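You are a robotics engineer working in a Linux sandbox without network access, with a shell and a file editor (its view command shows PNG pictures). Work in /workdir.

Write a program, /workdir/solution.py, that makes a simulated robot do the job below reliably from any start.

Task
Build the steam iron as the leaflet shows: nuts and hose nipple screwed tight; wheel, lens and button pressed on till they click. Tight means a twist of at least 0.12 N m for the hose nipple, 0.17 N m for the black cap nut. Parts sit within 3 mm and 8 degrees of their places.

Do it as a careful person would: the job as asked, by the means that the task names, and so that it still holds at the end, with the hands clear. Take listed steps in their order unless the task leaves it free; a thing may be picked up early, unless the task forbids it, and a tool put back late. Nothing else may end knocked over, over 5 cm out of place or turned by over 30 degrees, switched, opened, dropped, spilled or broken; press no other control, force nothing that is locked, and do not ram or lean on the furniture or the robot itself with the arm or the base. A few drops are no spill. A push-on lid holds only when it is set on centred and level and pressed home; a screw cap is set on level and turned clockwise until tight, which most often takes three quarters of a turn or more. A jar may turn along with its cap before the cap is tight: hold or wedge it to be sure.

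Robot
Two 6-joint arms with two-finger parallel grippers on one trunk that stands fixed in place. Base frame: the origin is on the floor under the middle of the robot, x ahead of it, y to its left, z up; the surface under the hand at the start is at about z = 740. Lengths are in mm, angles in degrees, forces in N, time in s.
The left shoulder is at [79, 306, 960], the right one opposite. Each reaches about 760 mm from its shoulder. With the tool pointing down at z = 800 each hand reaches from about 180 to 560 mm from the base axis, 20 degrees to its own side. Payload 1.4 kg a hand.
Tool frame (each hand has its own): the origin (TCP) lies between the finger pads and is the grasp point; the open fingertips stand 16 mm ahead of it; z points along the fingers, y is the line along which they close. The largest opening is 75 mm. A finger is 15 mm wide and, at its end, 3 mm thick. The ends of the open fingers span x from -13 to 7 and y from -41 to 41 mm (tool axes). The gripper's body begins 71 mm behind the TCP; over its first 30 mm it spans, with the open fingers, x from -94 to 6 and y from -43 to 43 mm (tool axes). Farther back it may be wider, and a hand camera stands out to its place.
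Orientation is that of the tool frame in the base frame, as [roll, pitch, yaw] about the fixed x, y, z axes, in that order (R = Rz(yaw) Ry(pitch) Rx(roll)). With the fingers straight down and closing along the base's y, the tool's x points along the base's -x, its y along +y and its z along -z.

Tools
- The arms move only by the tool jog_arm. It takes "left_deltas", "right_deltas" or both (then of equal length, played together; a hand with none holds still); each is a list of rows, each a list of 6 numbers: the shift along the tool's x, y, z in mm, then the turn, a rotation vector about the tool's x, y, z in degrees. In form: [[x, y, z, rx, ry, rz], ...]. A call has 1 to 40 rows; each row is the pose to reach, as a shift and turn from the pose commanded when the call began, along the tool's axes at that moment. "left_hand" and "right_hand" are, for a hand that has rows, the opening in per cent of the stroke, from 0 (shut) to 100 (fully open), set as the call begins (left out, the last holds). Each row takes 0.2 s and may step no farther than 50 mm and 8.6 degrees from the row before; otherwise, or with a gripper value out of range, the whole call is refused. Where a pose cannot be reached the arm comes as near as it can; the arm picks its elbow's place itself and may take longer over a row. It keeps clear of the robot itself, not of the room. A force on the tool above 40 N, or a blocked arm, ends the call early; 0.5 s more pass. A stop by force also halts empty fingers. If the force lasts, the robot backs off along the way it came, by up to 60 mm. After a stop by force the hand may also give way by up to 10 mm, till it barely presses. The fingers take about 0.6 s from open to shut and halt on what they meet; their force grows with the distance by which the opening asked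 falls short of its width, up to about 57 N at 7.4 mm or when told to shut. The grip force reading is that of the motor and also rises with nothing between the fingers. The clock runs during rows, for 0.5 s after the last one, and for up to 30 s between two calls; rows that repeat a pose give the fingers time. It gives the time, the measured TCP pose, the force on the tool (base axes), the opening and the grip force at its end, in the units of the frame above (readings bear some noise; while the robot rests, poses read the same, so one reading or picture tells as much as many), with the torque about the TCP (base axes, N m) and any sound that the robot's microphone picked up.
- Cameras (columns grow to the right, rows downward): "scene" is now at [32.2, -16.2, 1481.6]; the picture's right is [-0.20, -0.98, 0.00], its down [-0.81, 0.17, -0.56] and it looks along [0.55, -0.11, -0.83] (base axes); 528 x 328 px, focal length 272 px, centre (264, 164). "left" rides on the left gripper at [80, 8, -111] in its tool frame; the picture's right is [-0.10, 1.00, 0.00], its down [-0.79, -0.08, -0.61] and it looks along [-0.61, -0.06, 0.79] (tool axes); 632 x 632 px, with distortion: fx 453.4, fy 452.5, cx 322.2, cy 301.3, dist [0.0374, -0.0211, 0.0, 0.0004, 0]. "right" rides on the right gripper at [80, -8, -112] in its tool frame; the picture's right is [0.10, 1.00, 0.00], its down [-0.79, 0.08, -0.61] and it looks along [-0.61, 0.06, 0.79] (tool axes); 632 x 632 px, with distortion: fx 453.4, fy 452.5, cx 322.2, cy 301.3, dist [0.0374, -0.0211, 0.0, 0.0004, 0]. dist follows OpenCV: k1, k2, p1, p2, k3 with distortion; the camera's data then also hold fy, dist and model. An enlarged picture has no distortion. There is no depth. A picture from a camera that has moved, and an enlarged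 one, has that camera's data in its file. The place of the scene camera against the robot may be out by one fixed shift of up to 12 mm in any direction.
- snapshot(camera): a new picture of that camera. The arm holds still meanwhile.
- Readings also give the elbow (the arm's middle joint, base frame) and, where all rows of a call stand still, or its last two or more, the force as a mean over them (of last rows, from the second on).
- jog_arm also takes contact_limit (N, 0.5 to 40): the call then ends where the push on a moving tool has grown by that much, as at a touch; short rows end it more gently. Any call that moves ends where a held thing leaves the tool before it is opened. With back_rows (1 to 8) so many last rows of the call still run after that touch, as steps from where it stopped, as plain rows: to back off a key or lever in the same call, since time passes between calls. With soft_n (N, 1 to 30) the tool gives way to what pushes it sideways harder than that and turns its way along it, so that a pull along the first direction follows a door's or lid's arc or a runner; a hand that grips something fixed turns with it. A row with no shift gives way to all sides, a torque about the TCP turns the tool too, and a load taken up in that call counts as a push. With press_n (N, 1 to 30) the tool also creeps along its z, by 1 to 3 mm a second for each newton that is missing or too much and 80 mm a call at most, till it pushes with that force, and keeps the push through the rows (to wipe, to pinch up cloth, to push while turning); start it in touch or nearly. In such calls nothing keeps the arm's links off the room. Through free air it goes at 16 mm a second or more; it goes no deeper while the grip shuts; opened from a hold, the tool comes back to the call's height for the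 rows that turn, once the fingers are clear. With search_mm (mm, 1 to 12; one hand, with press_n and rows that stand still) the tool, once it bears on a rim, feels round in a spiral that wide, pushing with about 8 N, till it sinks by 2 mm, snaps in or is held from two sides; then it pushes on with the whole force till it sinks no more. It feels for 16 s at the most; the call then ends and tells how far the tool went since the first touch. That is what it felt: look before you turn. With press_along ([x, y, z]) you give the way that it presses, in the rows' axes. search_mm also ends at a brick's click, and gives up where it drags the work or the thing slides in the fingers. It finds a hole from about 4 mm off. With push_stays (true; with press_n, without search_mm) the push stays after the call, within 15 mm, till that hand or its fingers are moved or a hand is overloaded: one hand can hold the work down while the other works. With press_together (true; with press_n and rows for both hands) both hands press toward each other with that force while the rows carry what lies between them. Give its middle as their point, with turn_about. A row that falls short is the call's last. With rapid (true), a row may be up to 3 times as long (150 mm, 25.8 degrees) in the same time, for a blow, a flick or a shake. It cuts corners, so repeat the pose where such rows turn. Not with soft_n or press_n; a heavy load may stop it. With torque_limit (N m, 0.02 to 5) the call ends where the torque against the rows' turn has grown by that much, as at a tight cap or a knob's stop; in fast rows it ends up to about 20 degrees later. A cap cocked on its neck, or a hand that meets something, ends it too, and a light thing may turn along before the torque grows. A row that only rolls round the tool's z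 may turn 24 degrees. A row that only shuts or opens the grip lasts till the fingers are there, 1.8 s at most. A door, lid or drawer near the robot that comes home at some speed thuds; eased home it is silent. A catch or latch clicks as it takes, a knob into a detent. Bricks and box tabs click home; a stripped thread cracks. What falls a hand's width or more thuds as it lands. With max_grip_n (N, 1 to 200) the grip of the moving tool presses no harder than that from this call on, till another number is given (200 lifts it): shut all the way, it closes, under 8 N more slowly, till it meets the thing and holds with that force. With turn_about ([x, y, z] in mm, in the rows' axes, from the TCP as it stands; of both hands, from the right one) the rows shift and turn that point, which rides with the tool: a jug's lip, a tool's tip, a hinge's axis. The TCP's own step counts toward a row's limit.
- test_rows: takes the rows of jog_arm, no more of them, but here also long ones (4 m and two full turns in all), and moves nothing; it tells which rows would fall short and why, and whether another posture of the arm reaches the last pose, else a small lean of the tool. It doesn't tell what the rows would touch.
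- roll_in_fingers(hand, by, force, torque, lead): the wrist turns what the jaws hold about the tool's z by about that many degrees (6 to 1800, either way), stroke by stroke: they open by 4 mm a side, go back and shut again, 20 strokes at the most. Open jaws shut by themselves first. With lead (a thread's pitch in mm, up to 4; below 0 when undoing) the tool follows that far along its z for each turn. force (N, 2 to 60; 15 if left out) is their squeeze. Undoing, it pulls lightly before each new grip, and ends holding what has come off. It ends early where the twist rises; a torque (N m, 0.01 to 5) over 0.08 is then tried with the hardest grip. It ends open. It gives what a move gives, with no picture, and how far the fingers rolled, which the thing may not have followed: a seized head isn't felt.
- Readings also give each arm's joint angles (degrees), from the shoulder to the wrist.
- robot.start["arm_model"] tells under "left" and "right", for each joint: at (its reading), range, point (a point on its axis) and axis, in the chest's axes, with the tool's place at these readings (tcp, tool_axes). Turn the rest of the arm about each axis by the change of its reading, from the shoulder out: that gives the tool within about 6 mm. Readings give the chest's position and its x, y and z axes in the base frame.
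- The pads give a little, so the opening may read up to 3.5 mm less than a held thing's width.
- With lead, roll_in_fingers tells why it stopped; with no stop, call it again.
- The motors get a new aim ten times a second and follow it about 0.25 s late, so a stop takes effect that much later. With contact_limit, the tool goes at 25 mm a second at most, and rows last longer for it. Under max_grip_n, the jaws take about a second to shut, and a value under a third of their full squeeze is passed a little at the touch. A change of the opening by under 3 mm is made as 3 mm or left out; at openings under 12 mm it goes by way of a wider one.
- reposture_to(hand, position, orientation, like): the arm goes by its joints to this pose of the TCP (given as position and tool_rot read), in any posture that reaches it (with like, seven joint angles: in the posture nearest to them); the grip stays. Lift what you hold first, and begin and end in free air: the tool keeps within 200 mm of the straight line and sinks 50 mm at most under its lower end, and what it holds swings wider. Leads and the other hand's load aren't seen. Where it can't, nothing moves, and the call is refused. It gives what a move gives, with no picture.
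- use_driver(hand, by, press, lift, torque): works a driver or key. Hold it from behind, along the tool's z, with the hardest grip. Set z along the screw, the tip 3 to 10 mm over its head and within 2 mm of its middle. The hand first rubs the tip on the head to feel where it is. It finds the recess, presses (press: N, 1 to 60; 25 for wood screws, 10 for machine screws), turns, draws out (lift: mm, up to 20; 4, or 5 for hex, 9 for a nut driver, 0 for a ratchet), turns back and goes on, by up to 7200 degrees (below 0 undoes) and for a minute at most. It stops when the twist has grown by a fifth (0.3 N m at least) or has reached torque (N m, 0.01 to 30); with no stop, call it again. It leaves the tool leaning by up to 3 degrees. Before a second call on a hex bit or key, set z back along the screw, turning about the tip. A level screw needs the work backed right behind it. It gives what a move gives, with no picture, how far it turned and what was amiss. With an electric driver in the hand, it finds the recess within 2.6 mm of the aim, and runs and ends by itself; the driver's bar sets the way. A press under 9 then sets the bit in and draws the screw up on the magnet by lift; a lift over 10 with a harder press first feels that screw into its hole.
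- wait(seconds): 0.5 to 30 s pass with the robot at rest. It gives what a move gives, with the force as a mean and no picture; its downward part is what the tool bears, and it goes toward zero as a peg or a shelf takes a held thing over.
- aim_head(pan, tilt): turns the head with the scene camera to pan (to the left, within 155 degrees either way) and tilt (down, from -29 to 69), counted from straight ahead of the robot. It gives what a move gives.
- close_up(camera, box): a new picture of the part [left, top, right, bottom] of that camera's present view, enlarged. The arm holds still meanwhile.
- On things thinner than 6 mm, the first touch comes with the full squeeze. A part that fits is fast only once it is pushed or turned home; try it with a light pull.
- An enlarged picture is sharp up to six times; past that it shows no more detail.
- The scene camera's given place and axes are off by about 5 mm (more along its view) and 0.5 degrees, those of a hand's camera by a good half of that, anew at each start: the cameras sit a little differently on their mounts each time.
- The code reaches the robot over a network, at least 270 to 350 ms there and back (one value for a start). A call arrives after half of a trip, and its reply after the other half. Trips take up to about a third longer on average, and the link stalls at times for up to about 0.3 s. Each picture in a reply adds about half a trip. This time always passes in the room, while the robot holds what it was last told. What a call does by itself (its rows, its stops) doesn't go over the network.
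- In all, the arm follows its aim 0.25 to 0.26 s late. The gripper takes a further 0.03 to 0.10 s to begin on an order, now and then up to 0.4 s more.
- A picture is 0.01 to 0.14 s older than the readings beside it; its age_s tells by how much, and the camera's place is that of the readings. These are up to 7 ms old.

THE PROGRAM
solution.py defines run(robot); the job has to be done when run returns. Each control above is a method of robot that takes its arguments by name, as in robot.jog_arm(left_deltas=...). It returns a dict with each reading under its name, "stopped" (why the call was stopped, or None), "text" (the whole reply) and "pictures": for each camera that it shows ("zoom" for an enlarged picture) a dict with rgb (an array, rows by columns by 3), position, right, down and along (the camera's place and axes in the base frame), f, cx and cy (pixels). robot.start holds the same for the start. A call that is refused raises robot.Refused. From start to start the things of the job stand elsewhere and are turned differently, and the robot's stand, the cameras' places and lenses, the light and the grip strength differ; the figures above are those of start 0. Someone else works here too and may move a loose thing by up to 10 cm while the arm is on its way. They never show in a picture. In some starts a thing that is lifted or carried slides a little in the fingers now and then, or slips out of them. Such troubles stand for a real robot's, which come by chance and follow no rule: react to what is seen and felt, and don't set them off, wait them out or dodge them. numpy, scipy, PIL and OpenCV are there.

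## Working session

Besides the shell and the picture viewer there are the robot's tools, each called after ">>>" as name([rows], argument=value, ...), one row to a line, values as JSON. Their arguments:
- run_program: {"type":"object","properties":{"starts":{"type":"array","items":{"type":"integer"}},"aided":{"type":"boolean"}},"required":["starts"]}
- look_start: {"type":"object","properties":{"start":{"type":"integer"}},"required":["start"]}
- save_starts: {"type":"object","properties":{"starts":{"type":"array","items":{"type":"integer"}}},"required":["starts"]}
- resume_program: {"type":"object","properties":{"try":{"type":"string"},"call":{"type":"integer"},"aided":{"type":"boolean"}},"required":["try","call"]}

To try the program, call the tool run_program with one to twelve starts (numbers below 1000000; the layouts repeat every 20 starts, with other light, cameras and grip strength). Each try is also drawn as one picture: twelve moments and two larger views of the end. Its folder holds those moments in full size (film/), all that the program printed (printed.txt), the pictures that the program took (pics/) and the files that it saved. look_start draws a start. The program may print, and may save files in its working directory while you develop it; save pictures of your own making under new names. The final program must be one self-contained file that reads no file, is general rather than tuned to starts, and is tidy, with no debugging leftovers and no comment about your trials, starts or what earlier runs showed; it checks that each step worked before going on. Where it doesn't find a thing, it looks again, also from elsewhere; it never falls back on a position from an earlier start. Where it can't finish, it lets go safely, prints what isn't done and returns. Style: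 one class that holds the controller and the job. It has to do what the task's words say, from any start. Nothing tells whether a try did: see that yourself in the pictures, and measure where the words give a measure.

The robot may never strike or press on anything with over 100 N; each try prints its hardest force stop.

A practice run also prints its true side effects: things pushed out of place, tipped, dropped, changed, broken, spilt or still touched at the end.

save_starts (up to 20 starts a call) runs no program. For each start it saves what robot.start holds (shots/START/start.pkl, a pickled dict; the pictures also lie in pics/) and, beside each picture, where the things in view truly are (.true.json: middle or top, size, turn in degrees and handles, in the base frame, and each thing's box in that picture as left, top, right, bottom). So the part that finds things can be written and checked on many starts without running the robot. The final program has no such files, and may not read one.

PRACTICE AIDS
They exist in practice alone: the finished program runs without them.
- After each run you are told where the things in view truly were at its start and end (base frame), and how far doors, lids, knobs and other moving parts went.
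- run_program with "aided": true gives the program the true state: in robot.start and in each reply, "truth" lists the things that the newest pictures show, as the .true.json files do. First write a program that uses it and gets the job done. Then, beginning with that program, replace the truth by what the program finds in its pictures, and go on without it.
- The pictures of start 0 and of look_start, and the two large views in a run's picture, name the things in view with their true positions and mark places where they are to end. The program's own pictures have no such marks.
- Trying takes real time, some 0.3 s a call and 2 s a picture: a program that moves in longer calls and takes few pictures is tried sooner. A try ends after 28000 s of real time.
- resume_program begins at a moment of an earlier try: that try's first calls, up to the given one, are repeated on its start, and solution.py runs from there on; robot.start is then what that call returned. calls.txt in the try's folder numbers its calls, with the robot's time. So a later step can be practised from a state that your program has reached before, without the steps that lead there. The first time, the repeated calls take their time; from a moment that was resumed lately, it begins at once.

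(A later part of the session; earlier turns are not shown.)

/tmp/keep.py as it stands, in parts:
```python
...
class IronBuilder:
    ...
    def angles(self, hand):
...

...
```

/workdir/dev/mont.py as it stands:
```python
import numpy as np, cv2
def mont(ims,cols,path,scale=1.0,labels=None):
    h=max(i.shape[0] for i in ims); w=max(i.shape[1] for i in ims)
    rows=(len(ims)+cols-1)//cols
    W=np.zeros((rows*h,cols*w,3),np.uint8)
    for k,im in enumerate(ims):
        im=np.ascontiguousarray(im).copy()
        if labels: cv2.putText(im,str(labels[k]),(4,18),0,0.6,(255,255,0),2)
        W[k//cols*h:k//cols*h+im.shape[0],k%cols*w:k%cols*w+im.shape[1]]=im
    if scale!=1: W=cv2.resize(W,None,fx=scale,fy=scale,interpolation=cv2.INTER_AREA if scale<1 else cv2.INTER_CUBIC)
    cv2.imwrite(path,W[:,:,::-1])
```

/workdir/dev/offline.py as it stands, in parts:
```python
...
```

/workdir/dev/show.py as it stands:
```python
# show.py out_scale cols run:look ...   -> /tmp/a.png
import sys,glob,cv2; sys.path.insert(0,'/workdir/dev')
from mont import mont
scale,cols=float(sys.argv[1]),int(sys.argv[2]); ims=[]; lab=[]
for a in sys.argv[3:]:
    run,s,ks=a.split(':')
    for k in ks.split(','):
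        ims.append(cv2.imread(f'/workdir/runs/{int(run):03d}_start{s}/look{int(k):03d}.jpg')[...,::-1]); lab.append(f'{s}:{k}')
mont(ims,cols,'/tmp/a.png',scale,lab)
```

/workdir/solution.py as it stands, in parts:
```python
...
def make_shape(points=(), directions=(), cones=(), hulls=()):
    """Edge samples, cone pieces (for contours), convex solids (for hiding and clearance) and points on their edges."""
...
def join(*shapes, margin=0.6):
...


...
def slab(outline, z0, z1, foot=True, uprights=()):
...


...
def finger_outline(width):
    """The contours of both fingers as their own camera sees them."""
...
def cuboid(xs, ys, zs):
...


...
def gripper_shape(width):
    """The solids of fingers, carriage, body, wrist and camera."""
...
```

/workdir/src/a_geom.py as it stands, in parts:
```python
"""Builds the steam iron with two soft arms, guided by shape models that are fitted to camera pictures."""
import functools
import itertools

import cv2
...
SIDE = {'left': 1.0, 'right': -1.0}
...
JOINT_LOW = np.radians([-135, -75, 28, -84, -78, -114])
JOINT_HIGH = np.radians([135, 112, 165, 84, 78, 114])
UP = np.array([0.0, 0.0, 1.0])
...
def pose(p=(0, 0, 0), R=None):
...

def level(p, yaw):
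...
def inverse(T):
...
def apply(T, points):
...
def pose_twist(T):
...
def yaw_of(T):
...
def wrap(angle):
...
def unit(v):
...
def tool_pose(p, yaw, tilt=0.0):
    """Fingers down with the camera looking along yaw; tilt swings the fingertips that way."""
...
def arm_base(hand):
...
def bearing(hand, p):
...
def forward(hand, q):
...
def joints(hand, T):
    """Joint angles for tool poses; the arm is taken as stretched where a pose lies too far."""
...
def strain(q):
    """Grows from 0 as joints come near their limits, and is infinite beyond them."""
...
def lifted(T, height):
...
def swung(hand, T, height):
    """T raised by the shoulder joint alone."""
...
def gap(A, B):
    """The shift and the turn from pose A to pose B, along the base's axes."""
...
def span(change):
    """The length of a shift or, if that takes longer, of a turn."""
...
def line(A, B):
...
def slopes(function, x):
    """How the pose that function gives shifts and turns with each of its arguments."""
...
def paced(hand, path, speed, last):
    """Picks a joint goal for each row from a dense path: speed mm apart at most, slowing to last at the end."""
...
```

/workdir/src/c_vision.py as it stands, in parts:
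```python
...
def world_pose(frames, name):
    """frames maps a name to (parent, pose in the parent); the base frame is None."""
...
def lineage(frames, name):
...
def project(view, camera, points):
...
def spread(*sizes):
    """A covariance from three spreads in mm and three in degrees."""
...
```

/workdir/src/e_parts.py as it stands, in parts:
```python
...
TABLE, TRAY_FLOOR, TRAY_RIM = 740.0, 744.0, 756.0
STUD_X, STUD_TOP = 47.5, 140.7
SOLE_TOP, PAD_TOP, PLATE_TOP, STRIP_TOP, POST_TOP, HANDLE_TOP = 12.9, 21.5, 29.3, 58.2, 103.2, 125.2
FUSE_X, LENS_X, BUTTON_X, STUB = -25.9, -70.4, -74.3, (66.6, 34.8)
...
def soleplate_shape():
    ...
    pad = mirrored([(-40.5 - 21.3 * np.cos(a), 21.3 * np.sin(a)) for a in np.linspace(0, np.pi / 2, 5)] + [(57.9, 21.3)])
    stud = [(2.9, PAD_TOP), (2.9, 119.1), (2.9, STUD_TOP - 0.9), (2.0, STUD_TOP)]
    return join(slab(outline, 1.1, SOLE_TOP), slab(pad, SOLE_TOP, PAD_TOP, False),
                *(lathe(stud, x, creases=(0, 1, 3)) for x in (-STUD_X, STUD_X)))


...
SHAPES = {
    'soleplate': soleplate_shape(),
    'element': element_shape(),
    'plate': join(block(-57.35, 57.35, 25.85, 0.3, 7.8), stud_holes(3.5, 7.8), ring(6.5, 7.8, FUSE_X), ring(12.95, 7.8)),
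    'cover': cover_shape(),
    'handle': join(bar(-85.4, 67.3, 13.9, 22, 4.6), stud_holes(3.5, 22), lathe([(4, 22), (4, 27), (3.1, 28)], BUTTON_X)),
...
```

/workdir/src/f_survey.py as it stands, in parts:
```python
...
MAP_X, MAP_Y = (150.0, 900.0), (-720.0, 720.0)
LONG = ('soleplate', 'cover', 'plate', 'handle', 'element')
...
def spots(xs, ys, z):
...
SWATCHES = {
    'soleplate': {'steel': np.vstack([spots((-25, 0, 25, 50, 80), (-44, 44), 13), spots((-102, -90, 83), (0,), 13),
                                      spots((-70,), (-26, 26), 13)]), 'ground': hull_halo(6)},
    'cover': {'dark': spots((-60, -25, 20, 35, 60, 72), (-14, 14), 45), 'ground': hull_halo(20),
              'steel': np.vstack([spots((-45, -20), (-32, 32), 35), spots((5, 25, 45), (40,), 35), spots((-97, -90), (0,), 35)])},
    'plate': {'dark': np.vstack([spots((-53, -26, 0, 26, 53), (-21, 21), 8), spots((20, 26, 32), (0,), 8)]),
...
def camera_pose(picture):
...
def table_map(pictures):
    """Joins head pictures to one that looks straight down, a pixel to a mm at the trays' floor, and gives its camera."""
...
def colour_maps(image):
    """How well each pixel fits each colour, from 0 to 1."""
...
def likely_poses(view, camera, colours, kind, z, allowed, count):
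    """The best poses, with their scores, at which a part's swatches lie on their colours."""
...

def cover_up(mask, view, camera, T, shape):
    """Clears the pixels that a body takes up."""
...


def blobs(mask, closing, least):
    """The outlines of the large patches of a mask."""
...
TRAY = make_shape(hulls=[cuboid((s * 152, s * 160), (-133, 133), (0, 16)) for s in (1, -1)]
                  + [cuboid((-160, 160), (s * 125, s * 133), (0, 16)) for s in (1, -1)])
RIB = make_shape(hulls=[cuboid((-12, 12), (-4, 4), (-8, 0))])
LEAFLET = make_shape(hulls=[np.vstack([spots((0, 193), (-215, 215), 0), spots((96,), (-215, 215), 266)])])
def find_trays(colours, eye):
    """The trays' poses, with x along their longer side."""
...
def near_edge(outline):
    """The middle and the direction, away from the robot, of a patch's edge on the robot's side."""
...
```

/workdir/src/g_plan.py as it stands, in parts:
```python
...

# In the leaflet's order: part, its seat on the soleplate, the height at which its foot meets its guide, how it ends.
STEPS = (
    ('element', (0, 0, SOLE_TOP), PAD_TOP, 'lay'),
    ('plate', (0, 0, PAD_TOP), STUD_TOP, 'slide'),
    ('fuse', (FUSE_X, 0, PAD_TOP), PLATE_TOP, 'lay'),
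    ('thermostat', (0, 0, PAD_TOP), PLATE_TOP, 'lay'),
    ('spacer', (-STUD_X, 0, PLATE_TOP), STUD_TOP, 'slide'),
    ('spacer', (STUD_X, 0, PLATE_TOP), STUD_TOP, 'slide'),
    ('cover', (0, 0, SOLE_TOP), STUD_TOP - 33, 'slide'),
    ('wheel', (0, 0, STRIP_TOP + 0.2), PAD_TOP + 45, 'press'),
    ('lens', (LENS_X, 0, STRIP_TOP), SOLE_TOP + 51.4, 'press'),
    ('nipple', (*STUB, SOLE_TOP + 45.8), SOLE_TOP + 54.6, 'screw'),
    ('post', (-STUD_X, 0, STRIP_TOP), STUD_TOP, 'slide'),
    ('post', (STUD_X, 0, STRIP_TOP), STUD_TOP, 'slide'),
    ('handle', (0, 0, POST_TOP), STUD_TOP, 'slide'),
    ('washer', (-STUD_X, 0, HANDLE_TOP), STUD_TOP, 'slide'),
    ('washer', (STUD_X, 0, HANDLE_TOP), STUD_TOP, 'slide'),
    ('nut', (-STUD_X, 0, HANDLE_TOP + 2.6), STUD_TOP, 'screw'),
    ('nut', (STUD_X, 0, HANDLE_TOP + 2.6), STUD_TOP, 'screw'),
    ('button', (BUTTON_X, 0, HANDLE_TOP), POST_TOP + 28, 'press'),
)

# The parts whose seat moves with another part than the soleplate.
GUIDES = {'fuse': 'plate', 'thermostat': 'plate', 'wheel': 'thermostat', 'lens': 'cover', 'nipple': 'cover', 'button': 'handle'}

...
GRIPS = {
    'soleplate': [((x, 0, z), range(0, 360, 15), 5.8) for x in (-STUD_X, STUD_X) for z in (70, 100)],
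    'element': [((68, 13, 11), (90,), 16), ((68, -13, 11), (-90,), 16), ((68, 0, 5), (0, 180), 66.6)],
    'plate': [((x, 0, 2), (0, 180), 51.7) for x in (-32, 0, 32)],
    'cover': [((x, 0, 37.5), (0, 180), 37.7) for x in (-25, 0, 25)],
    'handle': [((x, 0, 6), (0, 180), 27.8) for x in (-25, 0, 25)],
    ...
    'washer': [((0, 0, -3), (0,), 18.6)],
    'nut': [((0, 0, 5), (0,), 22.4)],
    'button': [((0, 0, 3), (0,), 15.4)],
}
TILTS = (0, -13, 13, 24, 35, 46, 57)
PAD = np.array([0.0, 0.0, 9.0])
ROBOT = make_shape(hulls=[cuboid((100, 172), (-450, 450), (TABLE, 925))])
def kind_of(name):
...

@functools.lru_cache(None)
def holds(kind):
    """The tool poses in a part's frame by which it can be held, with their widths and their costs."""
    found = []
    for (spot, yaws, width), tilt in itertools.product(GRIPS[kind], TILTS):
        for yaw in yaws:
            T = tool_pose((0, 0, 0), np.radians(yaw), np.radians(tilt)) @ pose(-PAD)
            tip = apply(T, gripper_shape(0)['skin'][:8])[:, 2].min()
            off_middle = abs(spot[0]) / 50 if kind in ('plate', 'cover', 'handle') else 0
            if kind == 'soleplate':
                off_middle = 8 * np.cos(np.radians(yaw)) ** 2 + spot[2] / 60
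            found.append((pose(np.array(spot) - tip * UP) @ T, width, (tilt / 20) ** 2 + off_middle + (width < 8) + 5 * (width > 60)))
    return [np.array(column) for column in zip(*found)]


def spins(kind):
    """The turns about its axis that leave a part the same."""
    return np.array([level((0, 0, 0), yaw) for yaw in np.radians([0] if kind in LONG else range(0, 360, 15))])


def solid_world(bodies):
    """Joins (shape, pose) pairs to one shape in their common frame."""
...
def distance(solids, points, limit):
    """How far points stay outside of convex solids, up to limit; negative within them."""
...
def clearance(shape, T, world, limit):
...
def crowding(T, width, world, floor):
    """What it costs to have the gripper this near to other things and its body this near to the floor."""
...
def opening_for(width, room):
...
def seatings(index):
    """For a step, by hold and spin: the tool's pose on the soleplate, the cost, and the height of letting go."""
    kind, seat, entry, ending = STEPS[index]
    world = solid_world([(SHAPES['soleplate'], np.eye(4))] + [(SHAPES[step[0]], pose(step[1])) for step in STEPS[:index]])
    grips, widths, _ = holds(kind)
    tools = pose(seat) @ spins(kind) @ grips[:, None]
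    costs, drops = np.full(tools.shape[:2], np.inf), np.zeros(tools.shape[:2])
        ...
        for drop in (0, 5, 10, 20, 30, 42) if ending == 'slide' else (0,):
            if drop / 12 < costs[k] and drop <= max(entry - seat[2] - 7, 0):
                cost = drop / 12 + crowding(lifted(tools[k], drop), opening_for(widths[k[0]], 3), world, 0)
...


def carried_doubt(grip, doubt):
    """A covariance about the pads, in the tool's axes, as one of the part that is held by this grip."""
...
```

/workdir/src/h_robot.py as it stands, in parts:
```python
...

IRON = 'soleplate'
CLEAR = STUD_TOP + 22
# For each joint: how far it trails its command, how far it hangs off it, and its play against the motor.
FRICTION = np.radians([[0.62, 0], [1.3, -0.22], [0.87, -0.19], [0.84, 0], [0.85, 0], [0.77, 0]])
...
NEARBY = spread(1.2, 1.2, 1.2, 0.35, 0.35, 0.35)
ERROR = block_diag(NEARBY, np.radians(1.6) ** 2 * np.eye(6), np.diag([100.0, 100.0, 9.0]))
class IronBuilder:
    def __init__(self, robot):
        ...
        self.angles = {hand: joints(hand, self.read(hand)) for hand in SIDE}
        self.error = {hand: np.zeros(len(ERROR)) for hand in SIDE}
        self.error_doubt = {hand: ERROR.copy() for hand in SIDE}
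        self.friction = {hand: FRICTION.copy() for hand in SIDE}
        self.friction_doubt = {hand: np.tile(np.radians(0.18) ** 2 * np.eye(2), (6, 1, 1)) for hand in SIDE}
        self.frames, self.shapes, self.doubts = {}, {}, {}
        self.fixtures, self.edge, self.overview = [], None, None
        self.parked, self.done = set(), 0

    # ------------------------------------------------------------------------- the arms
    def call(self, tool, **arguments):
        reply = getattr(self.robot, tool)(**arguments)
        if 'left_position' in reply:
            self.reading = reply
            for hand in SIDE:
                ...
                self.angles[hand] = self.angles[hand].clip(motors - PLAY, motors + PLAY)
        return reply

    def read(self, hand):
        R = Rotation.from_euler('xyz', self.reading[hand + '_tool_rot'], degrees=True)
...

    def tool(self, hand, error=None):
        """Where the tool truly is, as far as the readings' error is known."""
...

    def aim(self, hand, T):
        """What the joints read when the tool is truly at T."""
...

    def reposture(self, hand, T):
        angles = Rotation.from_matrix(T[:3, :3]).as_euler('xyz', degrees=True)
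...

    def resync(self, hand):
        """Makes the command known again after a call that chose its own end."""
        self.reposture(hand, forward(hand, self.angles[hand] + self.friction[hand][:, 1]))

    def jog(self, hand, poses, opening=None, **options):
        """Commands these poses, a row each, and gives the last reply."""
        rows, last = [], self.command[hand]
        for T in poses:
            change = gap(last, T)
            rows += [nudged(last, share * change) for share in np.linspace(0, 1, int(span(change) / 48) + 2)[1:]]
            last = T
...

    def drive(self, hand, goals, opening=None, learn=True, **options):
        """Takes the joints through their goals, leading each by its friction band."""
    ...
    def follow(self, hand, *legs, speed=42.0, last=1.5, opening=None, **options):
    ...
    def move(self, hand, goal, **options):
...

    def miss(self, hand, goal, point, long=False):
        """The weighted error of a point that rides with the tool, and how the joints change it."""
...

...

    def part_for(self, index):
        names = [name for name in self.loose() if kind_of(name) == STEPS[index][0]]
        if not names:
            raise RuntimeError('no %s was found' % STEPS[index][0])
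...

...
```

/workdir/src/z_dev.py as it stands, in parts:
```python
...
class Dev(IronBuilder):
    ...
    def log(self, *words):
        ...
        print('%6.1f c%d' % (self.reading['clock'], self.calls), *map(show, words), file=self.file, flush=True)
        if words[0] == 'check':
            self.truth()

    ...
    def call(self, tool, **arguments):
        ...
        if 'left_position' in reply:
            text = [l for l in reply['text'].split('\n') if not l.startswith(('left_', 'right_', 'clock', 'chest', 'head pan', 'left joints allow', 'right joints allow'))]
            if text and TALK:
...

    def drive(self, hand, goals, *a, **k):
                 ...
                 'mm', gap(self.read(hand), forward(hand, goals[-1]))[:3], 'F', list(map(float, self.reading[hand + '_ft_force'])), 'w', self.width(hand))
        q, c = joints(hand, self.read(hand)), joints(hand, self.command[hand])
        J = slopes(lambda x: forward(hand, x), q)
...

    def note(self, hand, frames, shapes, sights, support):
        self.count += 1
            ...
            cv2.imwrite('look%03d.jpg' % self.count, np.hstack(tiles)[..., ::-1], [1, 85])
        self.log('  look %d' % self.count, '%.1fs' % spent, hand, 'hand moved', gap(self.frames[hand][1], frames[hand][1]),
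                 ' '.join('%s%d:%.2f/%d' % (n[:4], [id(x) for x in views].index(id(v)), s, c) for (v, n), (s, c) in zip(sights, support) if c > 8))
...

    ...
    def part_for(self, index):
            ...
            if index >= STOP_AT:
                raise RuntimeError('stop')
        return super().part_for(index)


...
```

View /tmp/a.png

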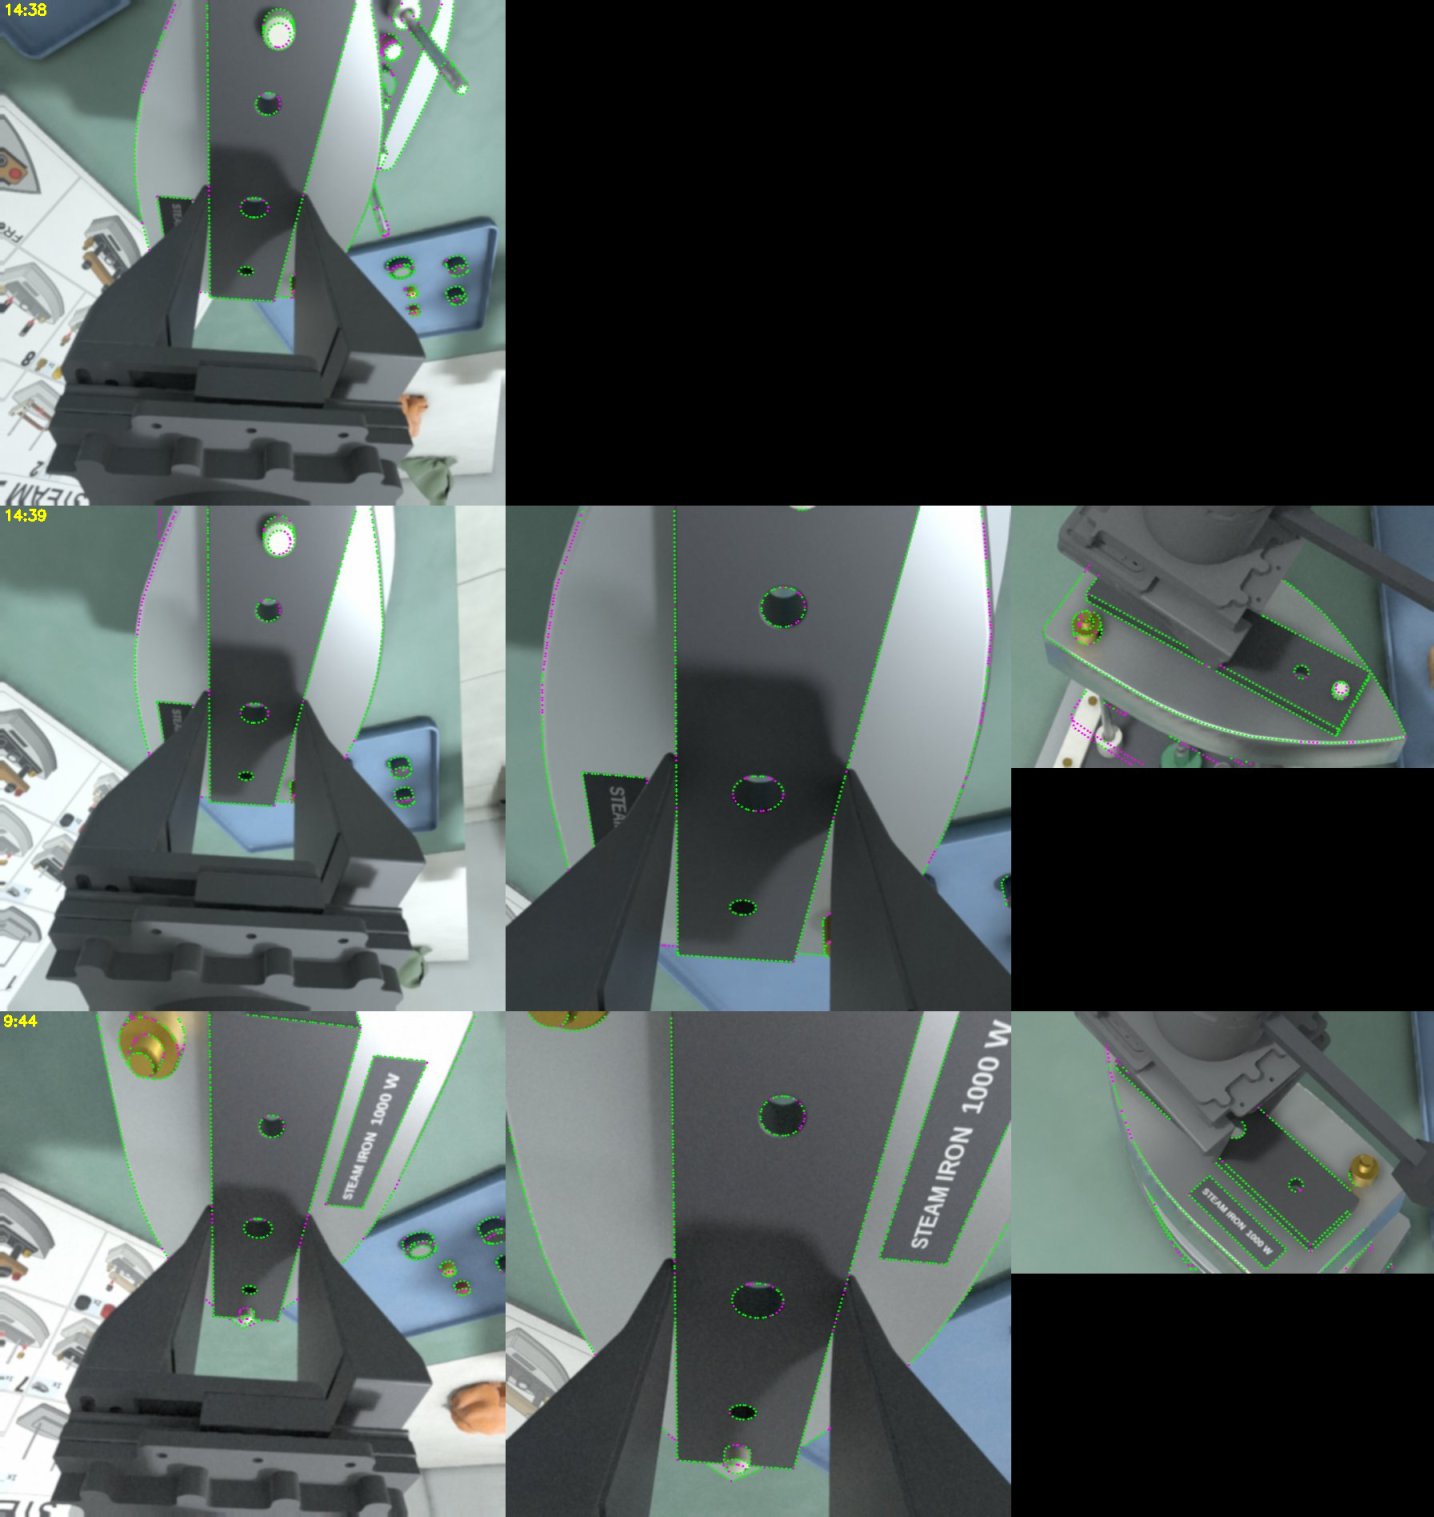

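```bash
cd /workdir && python3 - <<'E'
import cv2,numpy as np
ims=[cv2.imread(f'runs/011_start{s}/look{k:03d}.jpg') for s,k in ((1,14),(1,19),(8,23),(14,21))]
a=np.hstack([im[100:532,632+100:632+532] for im in ims]); b=np.hstack([im[:328,1264+48:1264+480] for im in ims])
cv2.imwrite('/tmp/a.png',np.vstack([a,b]))
E
```

```text
(no output)
```

View /tmp/a.png

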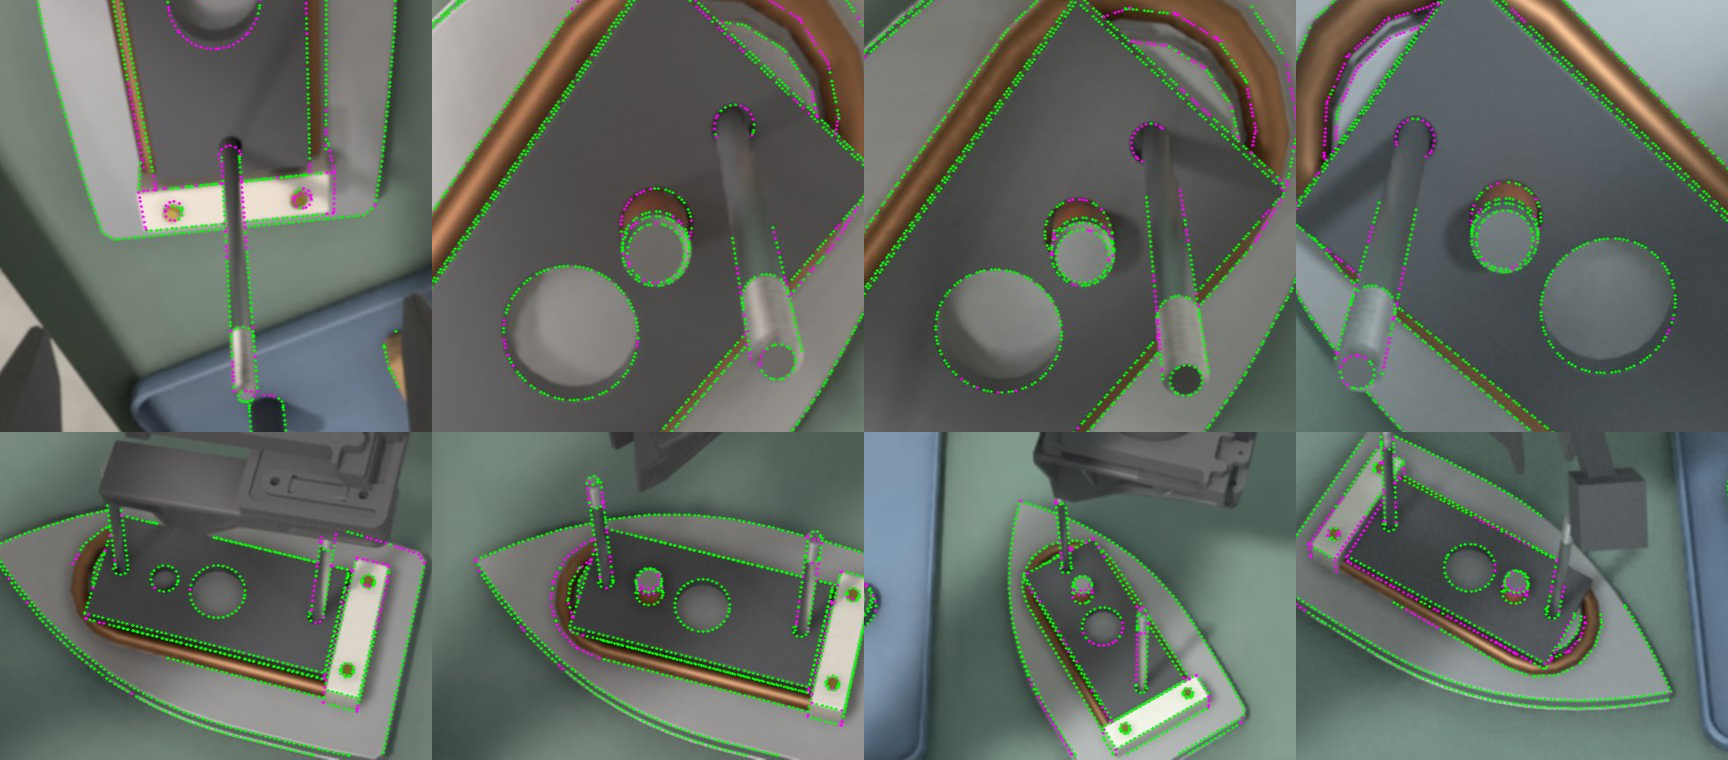

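```bash
cd /workdir && awk '/way fuse/,/check fuse/' runs/011_start9/log.txt | cut -c1-170 | grep -v 'load moved' | awk 'NR<22 || /hover|entered|check|search/' ; grep 'check fuse' runs/011_start9/log.txt
```

```text
 281.6 c146 way fuse 0 0.66 left 0 0 3
 288.7 c147    drive left 19 left deg [-0.17, 0.14, -0.24, 0.88, -0.22, -0.15] mm [-2.64 -1.34  0.72] F [0.3, 0.1, 3.1] w 25.80
 288.7 c148   look 20 0.1s left hand moved [-0.44  0.78  0.96 -0.49 -0.36  0.26] whee0:0.82/131 lens0:0.78/70 fuse0:0.77/82
 291.9 c149    drive left 7 left deg [0.25, -0.04, 0.13, 0.26, 0.19, -0.01] mm [-1.83  1.62  0.52] F [-0.8, 0.3, 2.7] w 25.80
 293.9 c150    drive left 5 left deg [0.0, 0.07, -0.09, -0.42, 0.0, -0.14] mm [ 2.77 -0.13 -0.65] F [-2.3, 0.1, -1.3] w 25.80
 295.9 c151    drive left 5 left deg [0.0, 0.0, 0.0, 0.47, 0.0, -0.21] mm [-2.57 -0.26  0.14] F [-0.4, -1.3, -1.4] w 25.80
 297.9 c152    drive left 5 left deg [0.0, 0.0, 0.05, -0.4, 0.0, -0.17] mm [ 1.43 -0.04 -0.76] F [-0.7, -0.1, -1.0] w 25.80
 306.4 c154    drive left 31 left deg [0.09, -0.32, 0.78, -0.43, -0.49, -0.12] mm [ 1.57  3.3  -0.89] F [-2.3, 3.2, -1.3] w 10.70
 306.4 c155   look 21 0.5s left hand moved [-0.38 -0.15 -0.83  0.09 -0.59 -0.13] sole0:0.54/304 cove0:0.76/116 plat0:0.39/220 hand0:0.87/30 elem0:0.59/181 fuse0:0.56/70
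 309.3 c156    drive left 4 left deg [-0.01, -0.01, -0.19, 0.28, -0.15, 0.04] mm [0.54 1.32 1.33] F [1.2, -0.4, 2.8] w 10.70
 312.5 c157    text jog_arm heard: thud
 312.5 c157    drive left 11 left deg [0.01, -0.04, 0.32, 0.07, 0.31, 0.25] mm [-1.37  1.76 -0.62] F [0.1, -1.2, 3.4] w 10.70
 314.5 c158    drive left 5 left deg [0.0, 0.05, 0.0, 0.05, -0.05, 0.0] mm [ 1.05  1.18 -0.53] F [-1.0, 0.1, -1.2] w 10.70
 316.6 c159    drive left 5 left deg [0.0, -0.31, 0.07, 0.0, 0.0, -0.07] mm [0.9  0.21 1.84] F [-4.6, 3.3, 1.5] w 10.70
 318.6 c160    drive left 5 left deg [0.0, 0.08, 0.03, 0.0, 0.0, 0.06] mm [ 0.51  0.9  -0.96] F [1.9, -2.4, -4.0] w 10.70
 318.6 c163   look 22 1.0s left hand moved [-0.21  0.27  0.07  0.12 -0.1  -0.32] sole0:0.74/450 plat0:0.74/251 elem0:0.70/206 fuse0:0.62/77 sole1:0.70/256 plat1:0.80/421 
 318.6 c163 hover fuse 1.36
 323.3 c164    drive left 5 left deg [0.0, 0.02, 0.02, 0.08, 0.0, 0.0] mm [-0.1   1.61 -0.4 ] F [-0.8, 0.4, 0.3] w 10.70
 325.4 c165    drive left 5 left deg [0.0, 0.05, -0.0, 0.02, 0.0, 0.18] mm [ 0.35  0.95 -0.33] F [0.3, -0.7, 0.0] w 10.70
 327.4 c166    drive left 5 left deg [0.0, 0.0, 0.0, 0.0, -0.21, -0.23] mm [ 0.21  0.8  -0.02] F [-1.2, 0.2, -0.9] w 10.70
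 329.5 c167    drive left 5 left deg [0.0, 0.03, -0.01, 0.03, 0.0, 0.14] mm [-0.09  0.41 -0.21] F [-1.7, 1.4, -0.7] w 10.70
 333.8 c172 hover fuse 1.08
 348.0 c181 hover fuse 2.63
 362.5 c190 hover fuse 1.84
 377.1 c199 hover fuse 1.52
 382.6 c200 entered fuse [-0.8  -0.36  8.82 -0.07 -0.03  0.34] [4.5, -7.8, 1.5]
 401.2 c201 search [-1.19 -0.41 -0.62 -0.77 -0.47  0.07]
 408.2 c208 check fuse 0.82 [ 0.01  0.27  1.61  0.09 -0.02 -0.  ]
 408.2 c208 check fuse 0.82 [ 0.01  0.27  1.61  0.09 -0.02 -0.  ]
```

```bash
cd /workdir && for s in 1 8 14 9; do grep -e 'entered plate' -e 'seated plate' -e 'check plate' -e 'way plate' -e 'check elem' runs/011_start$s/log.txt | cut -c1-130; done; python3 dev/show.py 0.55 1 11:9:19,21
```

```text
 128.6 c63 check element 0.70 [-0.01  1.29 -3.83  0.3  -1.41  0.1 ]
 128.6 c63 way plate 0 2.94 left 18 0 0
 175.7 c85 entered plate [-1.04  1.49 -4.92  0.2   0.55 -0.13] [-0.4, -1.4, 0.0]
 178.8 c86 seated plate [-1.56  1.   -4.3   0.19  0.23  0.18] [1.4, -0.4, 0.3]
 182.9 c91 check plate 0.62 [-0.06 -0.45  4.37  0.29 -1.31  0.37]
 204.4 c93 check element 0.80 [-0.82  0.29 -2.87 -0.24 -1.03 -0.11]
 204.4 c93 way plate 0 2.94 left 18 0 0
 243.7 c110 entered plate [-0.85  0.77 -2.58  0.29  0.19  0.07] [-0.6, 0.2, 0.9]
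 246.9 c111 seated plate [-1.46  1.47 -3.1   0.3   0.2   0.07] [0.4, -0.7, 0.2]
 250.8 c116 check plate 0.80 [ 0.51 -0.71  1.66 -0.15  0.36  0.16]
 166.3 c85 check element 0.74 [-0.19 -0.85 -0.64  0.92  0.66 -0.21]
 166.3 c85 way plate 0 2.94 left 19 0 0
 220.6 c109 entered plate [-0.52  0.93 -5.    0.58  0.45  0.25] [1.3, -0.6, 1.5]
 223.6 c110 seated plate [-1.22  1.27 -4.78  0.65  0.5   0.08] [0.8, -1.5, 0.3]
 227.5 c115 check plate 0.75 [ 0.69  0.08  1.02 -0.73  0.26  0.39]
 170.5 c93 check element 0.74 [-0.21  0.79 -1.47 -0.76  0.23  0.3 ]
 170.5 c93 way plate 0 2.94 left 19 0 0
 256.0 c138 entered plate [-0.44 -0.31  7.74 -0.26 -0.7  -0.26] [-0.9, -2.0, 8.9]
 277.5 c141 seated plate [-1.94 -0.01 61.17 -1.55 -1.03 -0.04] [-5.1, 2.8, 33.9]
 281.6 c146 check plate 0.26 [0. 0. 0. 0. 0. 0.]
```

View /tmp/a.png

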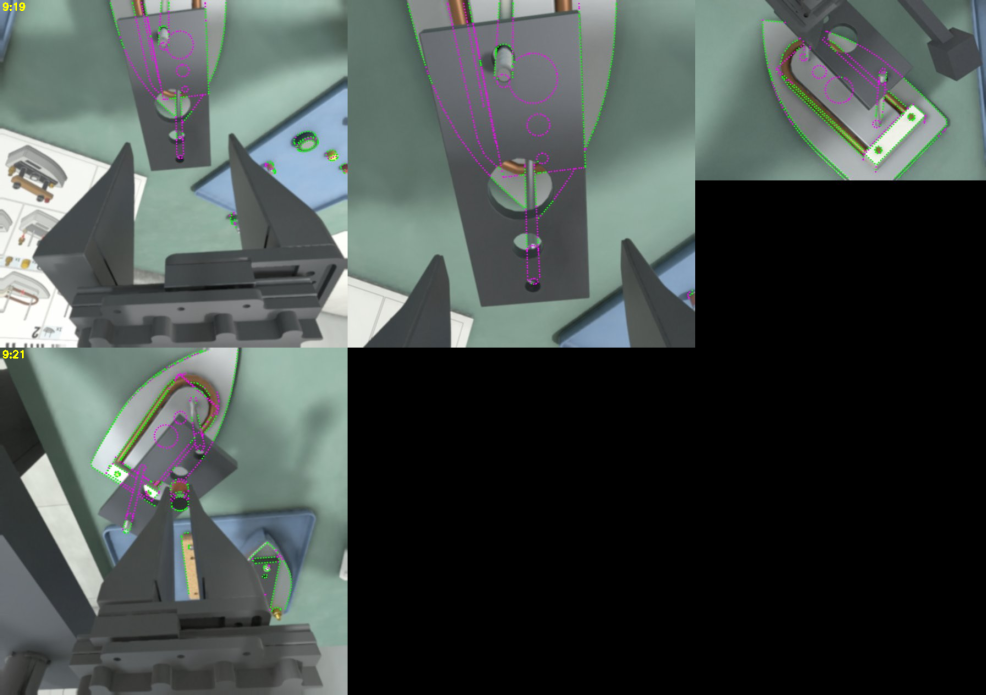

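```bash
cd /workdir && cp -r src src_v1 && python3 - <<'E'
def rep(a,b):
    global s
    assert s.count(a)==1,(s.count(a),a)
    s=s.replace(a,b)
p='src/e_parts.py'; s=open(p).read()
rep("STUD_X, STUD_TOP = 47.5, 140.7","STUD_X, STUD_TOP = 47.5, 141.6")
rep("12.9, 21.5, 29.3, 58.2, 103.2, 125.2","14.0, 23.0, 31.0, 59.8, 104.8, 126.8")
rep("(2.9, 119.1)","(2.9, 120.0)")
rep("slab(outline, 1.1, SOLE_TOP)","slab(outline, 2.0, SOLE_TOP)")
open(p,'w').write(s)

p='src/g_plan.py'; s=open(p).read()
a=s.index("STEPS = ("); b=s.index("# The parts whose seat")
s=s[:a]+'''STEPS = (
    ('element', (0, 0, SOLE_TOP), PAD_TOP, 'lay'),
    ('plate', (0, 0, PAD_TOP), STUD_TOP, 'slide'),
    ('fuse', (FUSE_X, 0, PAD_TOP), PLATE_TOP, 'push'),
    ('thermostat', (0, 0, PAD_TOP), PLATE_TOP, 'lay'),
    ('spacer', (-STUD_X, 0, PLATE_TOP), STUD_TOP, 'slide'),
    ('spacer', (STUD_X, 0, PLATE_TOP), STUD_TOP, 'slide'),
    ('cover', (0, 0, STRIP_TOP - 45.3), STUD_TOP - 33, 'slide'),
    ('wheel', (0, 0, STRIP_TOP + 1), PAD_TOP + 45, 'snap'),
    ('lens', (LENS_X, 0, STRIP_TOP), STRIP_TOP + 6, 'snap'),
    ('nipple', (*STUB, STRIP_TOP), STRIP_TOP + 9.2, 'screw'),
    ('post', (-STUD_X, 0, STRIP_TOP), STUD_TOP, 'slide'),
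    ('post', (STUD_X, 0, STRIP_TOP), STUD_TOP, 'slide'),
    ('handle', (0, 0, POST_TOP), STUD_TOP, 'slide'),
    ('washer', (-STUD_X, 0, HANDLE_TOP), STUD_TOP, 'slide'),
    ('washer', (STUD_X, 0, HANDLE_TOP), STUD_TOP, 'slide'),
    ('nut', (-STUD_X, 0, HANDLE_TOP + 2.8), STUD_TOP, 'screw'),
    ('nut', (STUD_X, 0, HANDLE_TOP + 2.8), STUD_TOP, 'screw'),
    ('button', (BUTTON_X, 0, HANDLE_TOP), HANDLE_TOP + 6, 'snap'),
)
TIGHT = {'nipple': 0.12, 'nut': 0.17}

'''+s[b:]
rep("for z in (70, 100)]","for z in (70, 100, 131)]")
rep("""    'cover': [((x, 0, 37.5), (0, 180), 37.7) for x in (-25, 0, 25)],""","""    'cover': [((x, 0, 37.5), (0, 180), 37.7) for x in (-25, 0, 25)] + [((*STUB, 46.5), (-64, 116), 7.7)],""")
rep("'nut': [((0, 0, 5), (0,), 22.4)]","'nut': [((0, 0, 3), (0,), 22.4)]")
rep("TILTS = (0, -13, 13, 24, 35, 46, 57)","TILTS = (0, -13, 13, 24, 35, 44, 50, 55)")
a=s.index("@functools.lru_cache(None)\ndef holds"); b=s.index("def spins")
s=s[:a]+'''@functools.lru_cache(None)
def holds(kind):
    """The tool poses in a part's frame by which it can be held: with widths, costs and whether they hold it firmly."""
    found = []
    for ((x, y, z), yaws, width), tilt in itertools.product(GRIPS[kind], TILTS):
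        for yaw in np.radians(yaws):
            T = tool_pose((0, 0, 0), yaw, np.radians(tilt)) @ pose(-PAD)
            tip = apply(T, gripper_shape(0)['skin'][:8])[:, 2].min()
            cost, firm = (tilt / 20) ** 2 + (width < 8) + 5 * (width > 60), abs(y) < 20
            if kind == IRON:
                cost, firm = cost + 8 * np.cos(yaw) ** 2 + z / 60, abs(np.cos(yaw)) < 0.4 and z < 120
            elif kind != 'element':
                cost += abs(x) / 50
            found.append((pose((x, y, z - tip)) @ T, width, cost + 4 * (not firm), firm))
    return [np.array(column) for column in zip(*found)]


'''+s[b:]
rep("""    grips, widths, _ = holds(kind)
""","""    grips, widths, _, firm = holds(kind)
""")
rep("            if drop / 12 < costs[k] and drop","            if firm[k[0]] and drop / 12 < costs[k] and drop")
rep("SHAPES['soleplate'], np.eye(4)","SHAPES[IRON], np.eye(4)")
rep("# In the leaflet's order","IRON = 'soleplate'\n\n# In the leaflet's order")
s+='''

def longest_run(flags):
    """The slice of the longest stretch of true flags."""
    edges = np.flatnonzero(np.diff(np.r_[0, flags, 0])).reshape(-1, 2)
    return slice(*max(edges, key=np.ptp, default=(0, 0)))
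'''
open(p,'w').write(s)

p='src/h_robot.py'; s=open(p).read()
head=s[:s.index("    def miss(self")]
s=head
rep("IRON = 'soleplate'\n","")
rep("""        self.error = {hand: np.zeros(len(ERROR)) for hand in SIDE}
        self.error_doubt = {hand: ERROR.copy() for hand in SIDE}
""","""        self.error, self.error_doubt = {}, {}
        self.doubt_readings()
""")
rep("""        self.fixtures, self.edge, self.overview = [], None, None
        self.parked, self.done = set(), 0
""","""        self.fixtures, self.edge, self.bare, self.overview = [], None, None, None
        self.parked, self.unladen, self.hold = set(), {}, None
        self.done, self.snapped = 0, False
""")
rep("""        if 'left_position' in reply:
""","""        self.snapped |= re.search('heard:.*(snap|click)', reply['text']) is not None
        if 'left_position' in reply:
""")
rep("""    def tool(self, hand, error=None):""","""    def doubt_readings(self):
        for hand in SIDE:
            self.error[hand], self.error_doubt[hand] = np.zeros(len(ERROR)), ERROR.copy()

    def tool(self, hand, error=None):""")
a=s.index("    def reposture("); b=s.index("    def jog(")
s=s[:a]+'''    def resync(self, hand):
        """Makes the command known again after a call that chose its own end."""
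        T = forward(hand, (self.angles[hand] + self.friction[hand][:, 1]).clip(JOINT_LOW, JOINT_HIGH))
        self.command[hand] = self.read(hand)
        with contextlib.suppress(self.robot.Refused):
            self.call('reposture_to', hand=hand, position=T[:3, 3].tolist(),
                      orientation=Rotation.from_matrix(T[:3, :3]).as_euler('xyz', degrees=True).tolist())
            self.command[hand] = T

'''+s[b:]
s+='''    def miss(self, hand, goal, point, long=False, swinging=False):
        """The weighted error of a point that rides with the tool, and how the joints change it.

        With swinging, it is the error that is left once the shoulder has taken the point to the goal's height.
        """
        J = slopes(lambda angles: forward(hand, angles) @ pose(point), self.angles[hand])
        if swinging:
            J[:2] -= np.outer(J[:2, 1] / J[2, 1], J[2])
        J *= np.array([1, 1, 0.15 if swinging else 0.45, 20, 20, 48 if long else 4])[:, None]
        return J @ (self.aim(hand, goal) - self.angles[hand]), J

    def settle(self, hand, goal, tolerance, *measure):
        """Corrects what friction left over, with those joints that do it best."""
        for _ in range(5):
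            miss, J = self.miss(hand, goal, *measure)
            if np.linalg.norm(miss) < tolerance:
                return
            scatter = (J ** 2).sum(0) * np.radians([0.1, 0.18, 0.25, 0.18, 0.13, 0.14]) ** 2
            ways = []
            for chosen in map(np.array, list(itertools.product((False, True), repeat=6))[1:]):
                step = np.zeros(6)
                step[chosen] = np.linalg.lstsq(J[:, chosen], miss, rcond=None)[0]
                ways.append((((miss - J @ step) ** 2).sum() + 0.6 * scatter[chosen].sum() + 100 * step @ step, step))
            step = min(ways, key=lambda way: way[0])[1]
            run_up = np.sign(step) * np.maximum(np.abs(step), np.radians(0.55))
            shares = (0.6, 0.3, 0) if np.allclose(run_up, step) else (1, 1, 0.6, 0.3, 0)
            self.drive(hand, [self.angles[hand] + step - share * run_up for share in shares])

    def carried(self, hand):
        return [name for name in self.shapes if self.frames[name][0] == hand]

    def aloft(self, hand, T, height, fits=lambda T: True):
        """T raised to a height, and drawn in as far as it takes for the arm to reach it and for it to fit."""
        T = lifted(T, max(height - T[2, 3], 0))
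        inward = pose(-4 * unit((T[:3, 3] - arm_base(hand)) * [1, 1, 0]))
        for _ in range(60):
            if self.aim(hand, T)[2] > JOINT_LOW[2] and fits(T):
                break
            T = inward @ T
        return T

    def route(self, hand, goal):
        """The legs of a way up, over everything, past the leaflet and down to the goal."""
        bulk = np.vstack([gripper_shape(75)['skin']]
                         + [apply(self.frames[name][1], self.shapes[name]['skin']) for name in self.carried(hand)])
        tall = solid_world([body for body in self.fixtures if body[0] is LEAFLET] or [(ROBOT, np.eye(4))])['solids']
        start = self.tool(hand)
        height = TABLE + CLEAR - min((bulk @ T[2, :3]).min() for T in (start, goal))
        up, down = ([self.aloft(hand, T, z) for z in np.linspace(T[2, 3], max(height, T[2, 3]), 20)] for T in (start, goal))
        over = [self.aloft(hand, forward(hand, q), height, lambda T: distance(tall, apply(T, bulk), 15) >= 15)
                for q in np.linspace(joints(hand, up[-1]), joints(hand, down[-1]), 40)]
        over = up[-1:] + over + down[-1:]
        return [leg for leg in (up, over, down[::-1]) if leg is over or span(gap(leg[0], leg[-1])) > 1]

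    def travel(self, hand, goal, opening=None):
        for other in set(SIDE) - self.parked - {hand}:
            self.park(other)
        self.follow(hand, *self.route(hand, goal), opening=opening)
        self.error[hand][:6] = self.error_doubt[hand][:6] = self.error_doubt[hand][:, :6] = 0
        self.error_doubt[hand][:6, :6] = NEARBY

    def park(self, hand):
        """Takes an arm out of the other's way and out of the head camera's view."""
        self.follow(hand, *self.route(hand, tool_pose((130, 590 * SIDE[hand], 950), np.radians(70) * SIDE[hand])), last=8.0)
        self.parked.add(hand)

    def rise(self, hand, height):
        T = self.tool(hand)
        self.follow(hand, [self.aloft(hand, T, z) for z in np.linspace(T[2, 3], height, 20)], speed=25.0, last=5.0)

    def push(self, hand, force, **options):
        """Pushes straight down for a moment."""
        self.call('jog_arm', press_n=force, press_along=(-self.read(hand)[2, :3]).tolist(), **options,
                  **{hand + '_deltas': [[0] * 6] * 10})
        self.resync(hand)

    def set_fingers(self, hand, opening):
        self.jog(hand, [self.command[hand]], opening)

    def open_fingers(self, hand, opening):
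        """Stops pushing, and then opens."""
        self.friction[hand], self.friction_doubt[hand] = self.unladen.pop(hand, (self.friction[hand], self.friction_doubt[hand]))
        self.drive(hand, [self.angles[hand]])
        self.set_fingers(hand, opening)

    # ------------------------------------------------------------------------- the eyes

    def where(self, name):
        return world_pose(self.frames, name)

    def add(self, name, parent, T, doubt):
        self.frames[name], self.shapes[name], self.doubts[name] = (parent, T), SHAPES[kind_of(name)], doubt

    def forget(self, name):
        del self.frames[name], self.shapes[name], self.doubts[name]

    def loose(self):
        return [name for name in self.shapes if self.frames[name][0] is None and name != IRON]

    def assembly(self):
        return [name for name in self.shapes if IRON in lineage(self.frames, name)]

    def world(self, without=()):
        """Everything that stands on the table, as one shape."""
        return solid_world(self.fixtures + [(shape, self.where(name)) for name, shape in self.shapes.items()
                                            if name not in without and self.frames[name][0] not in SIDE])

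    def tray_under(self, point):
        for shape, T in self.fixtures:
            if shape is TRAY and (np.abs(apply(inverse(T), point)[:2]) < (160, 133)).all():
                return T
        return None

    def find_mount(self, hand):
        """Places a hand's camera on its tool by the fingers that it sees."""
        picture, camera = self.robot.start['pictures'][hand], hand + ' camera'
        frames = {hand: (None, np.eye(4)), camera: (hand, inverse(self.read(hand)) @ camera_pose(picture))}
        view = make_view(picture, camera)
        self.frames.update(fit(frames, {hand: finger_outline(self.width(hand))}, [(view, hand)],
                               {camera: spread(3, 3, 3, 0.3, 0.3, 0.3)}, [(view, [hand])])[0])
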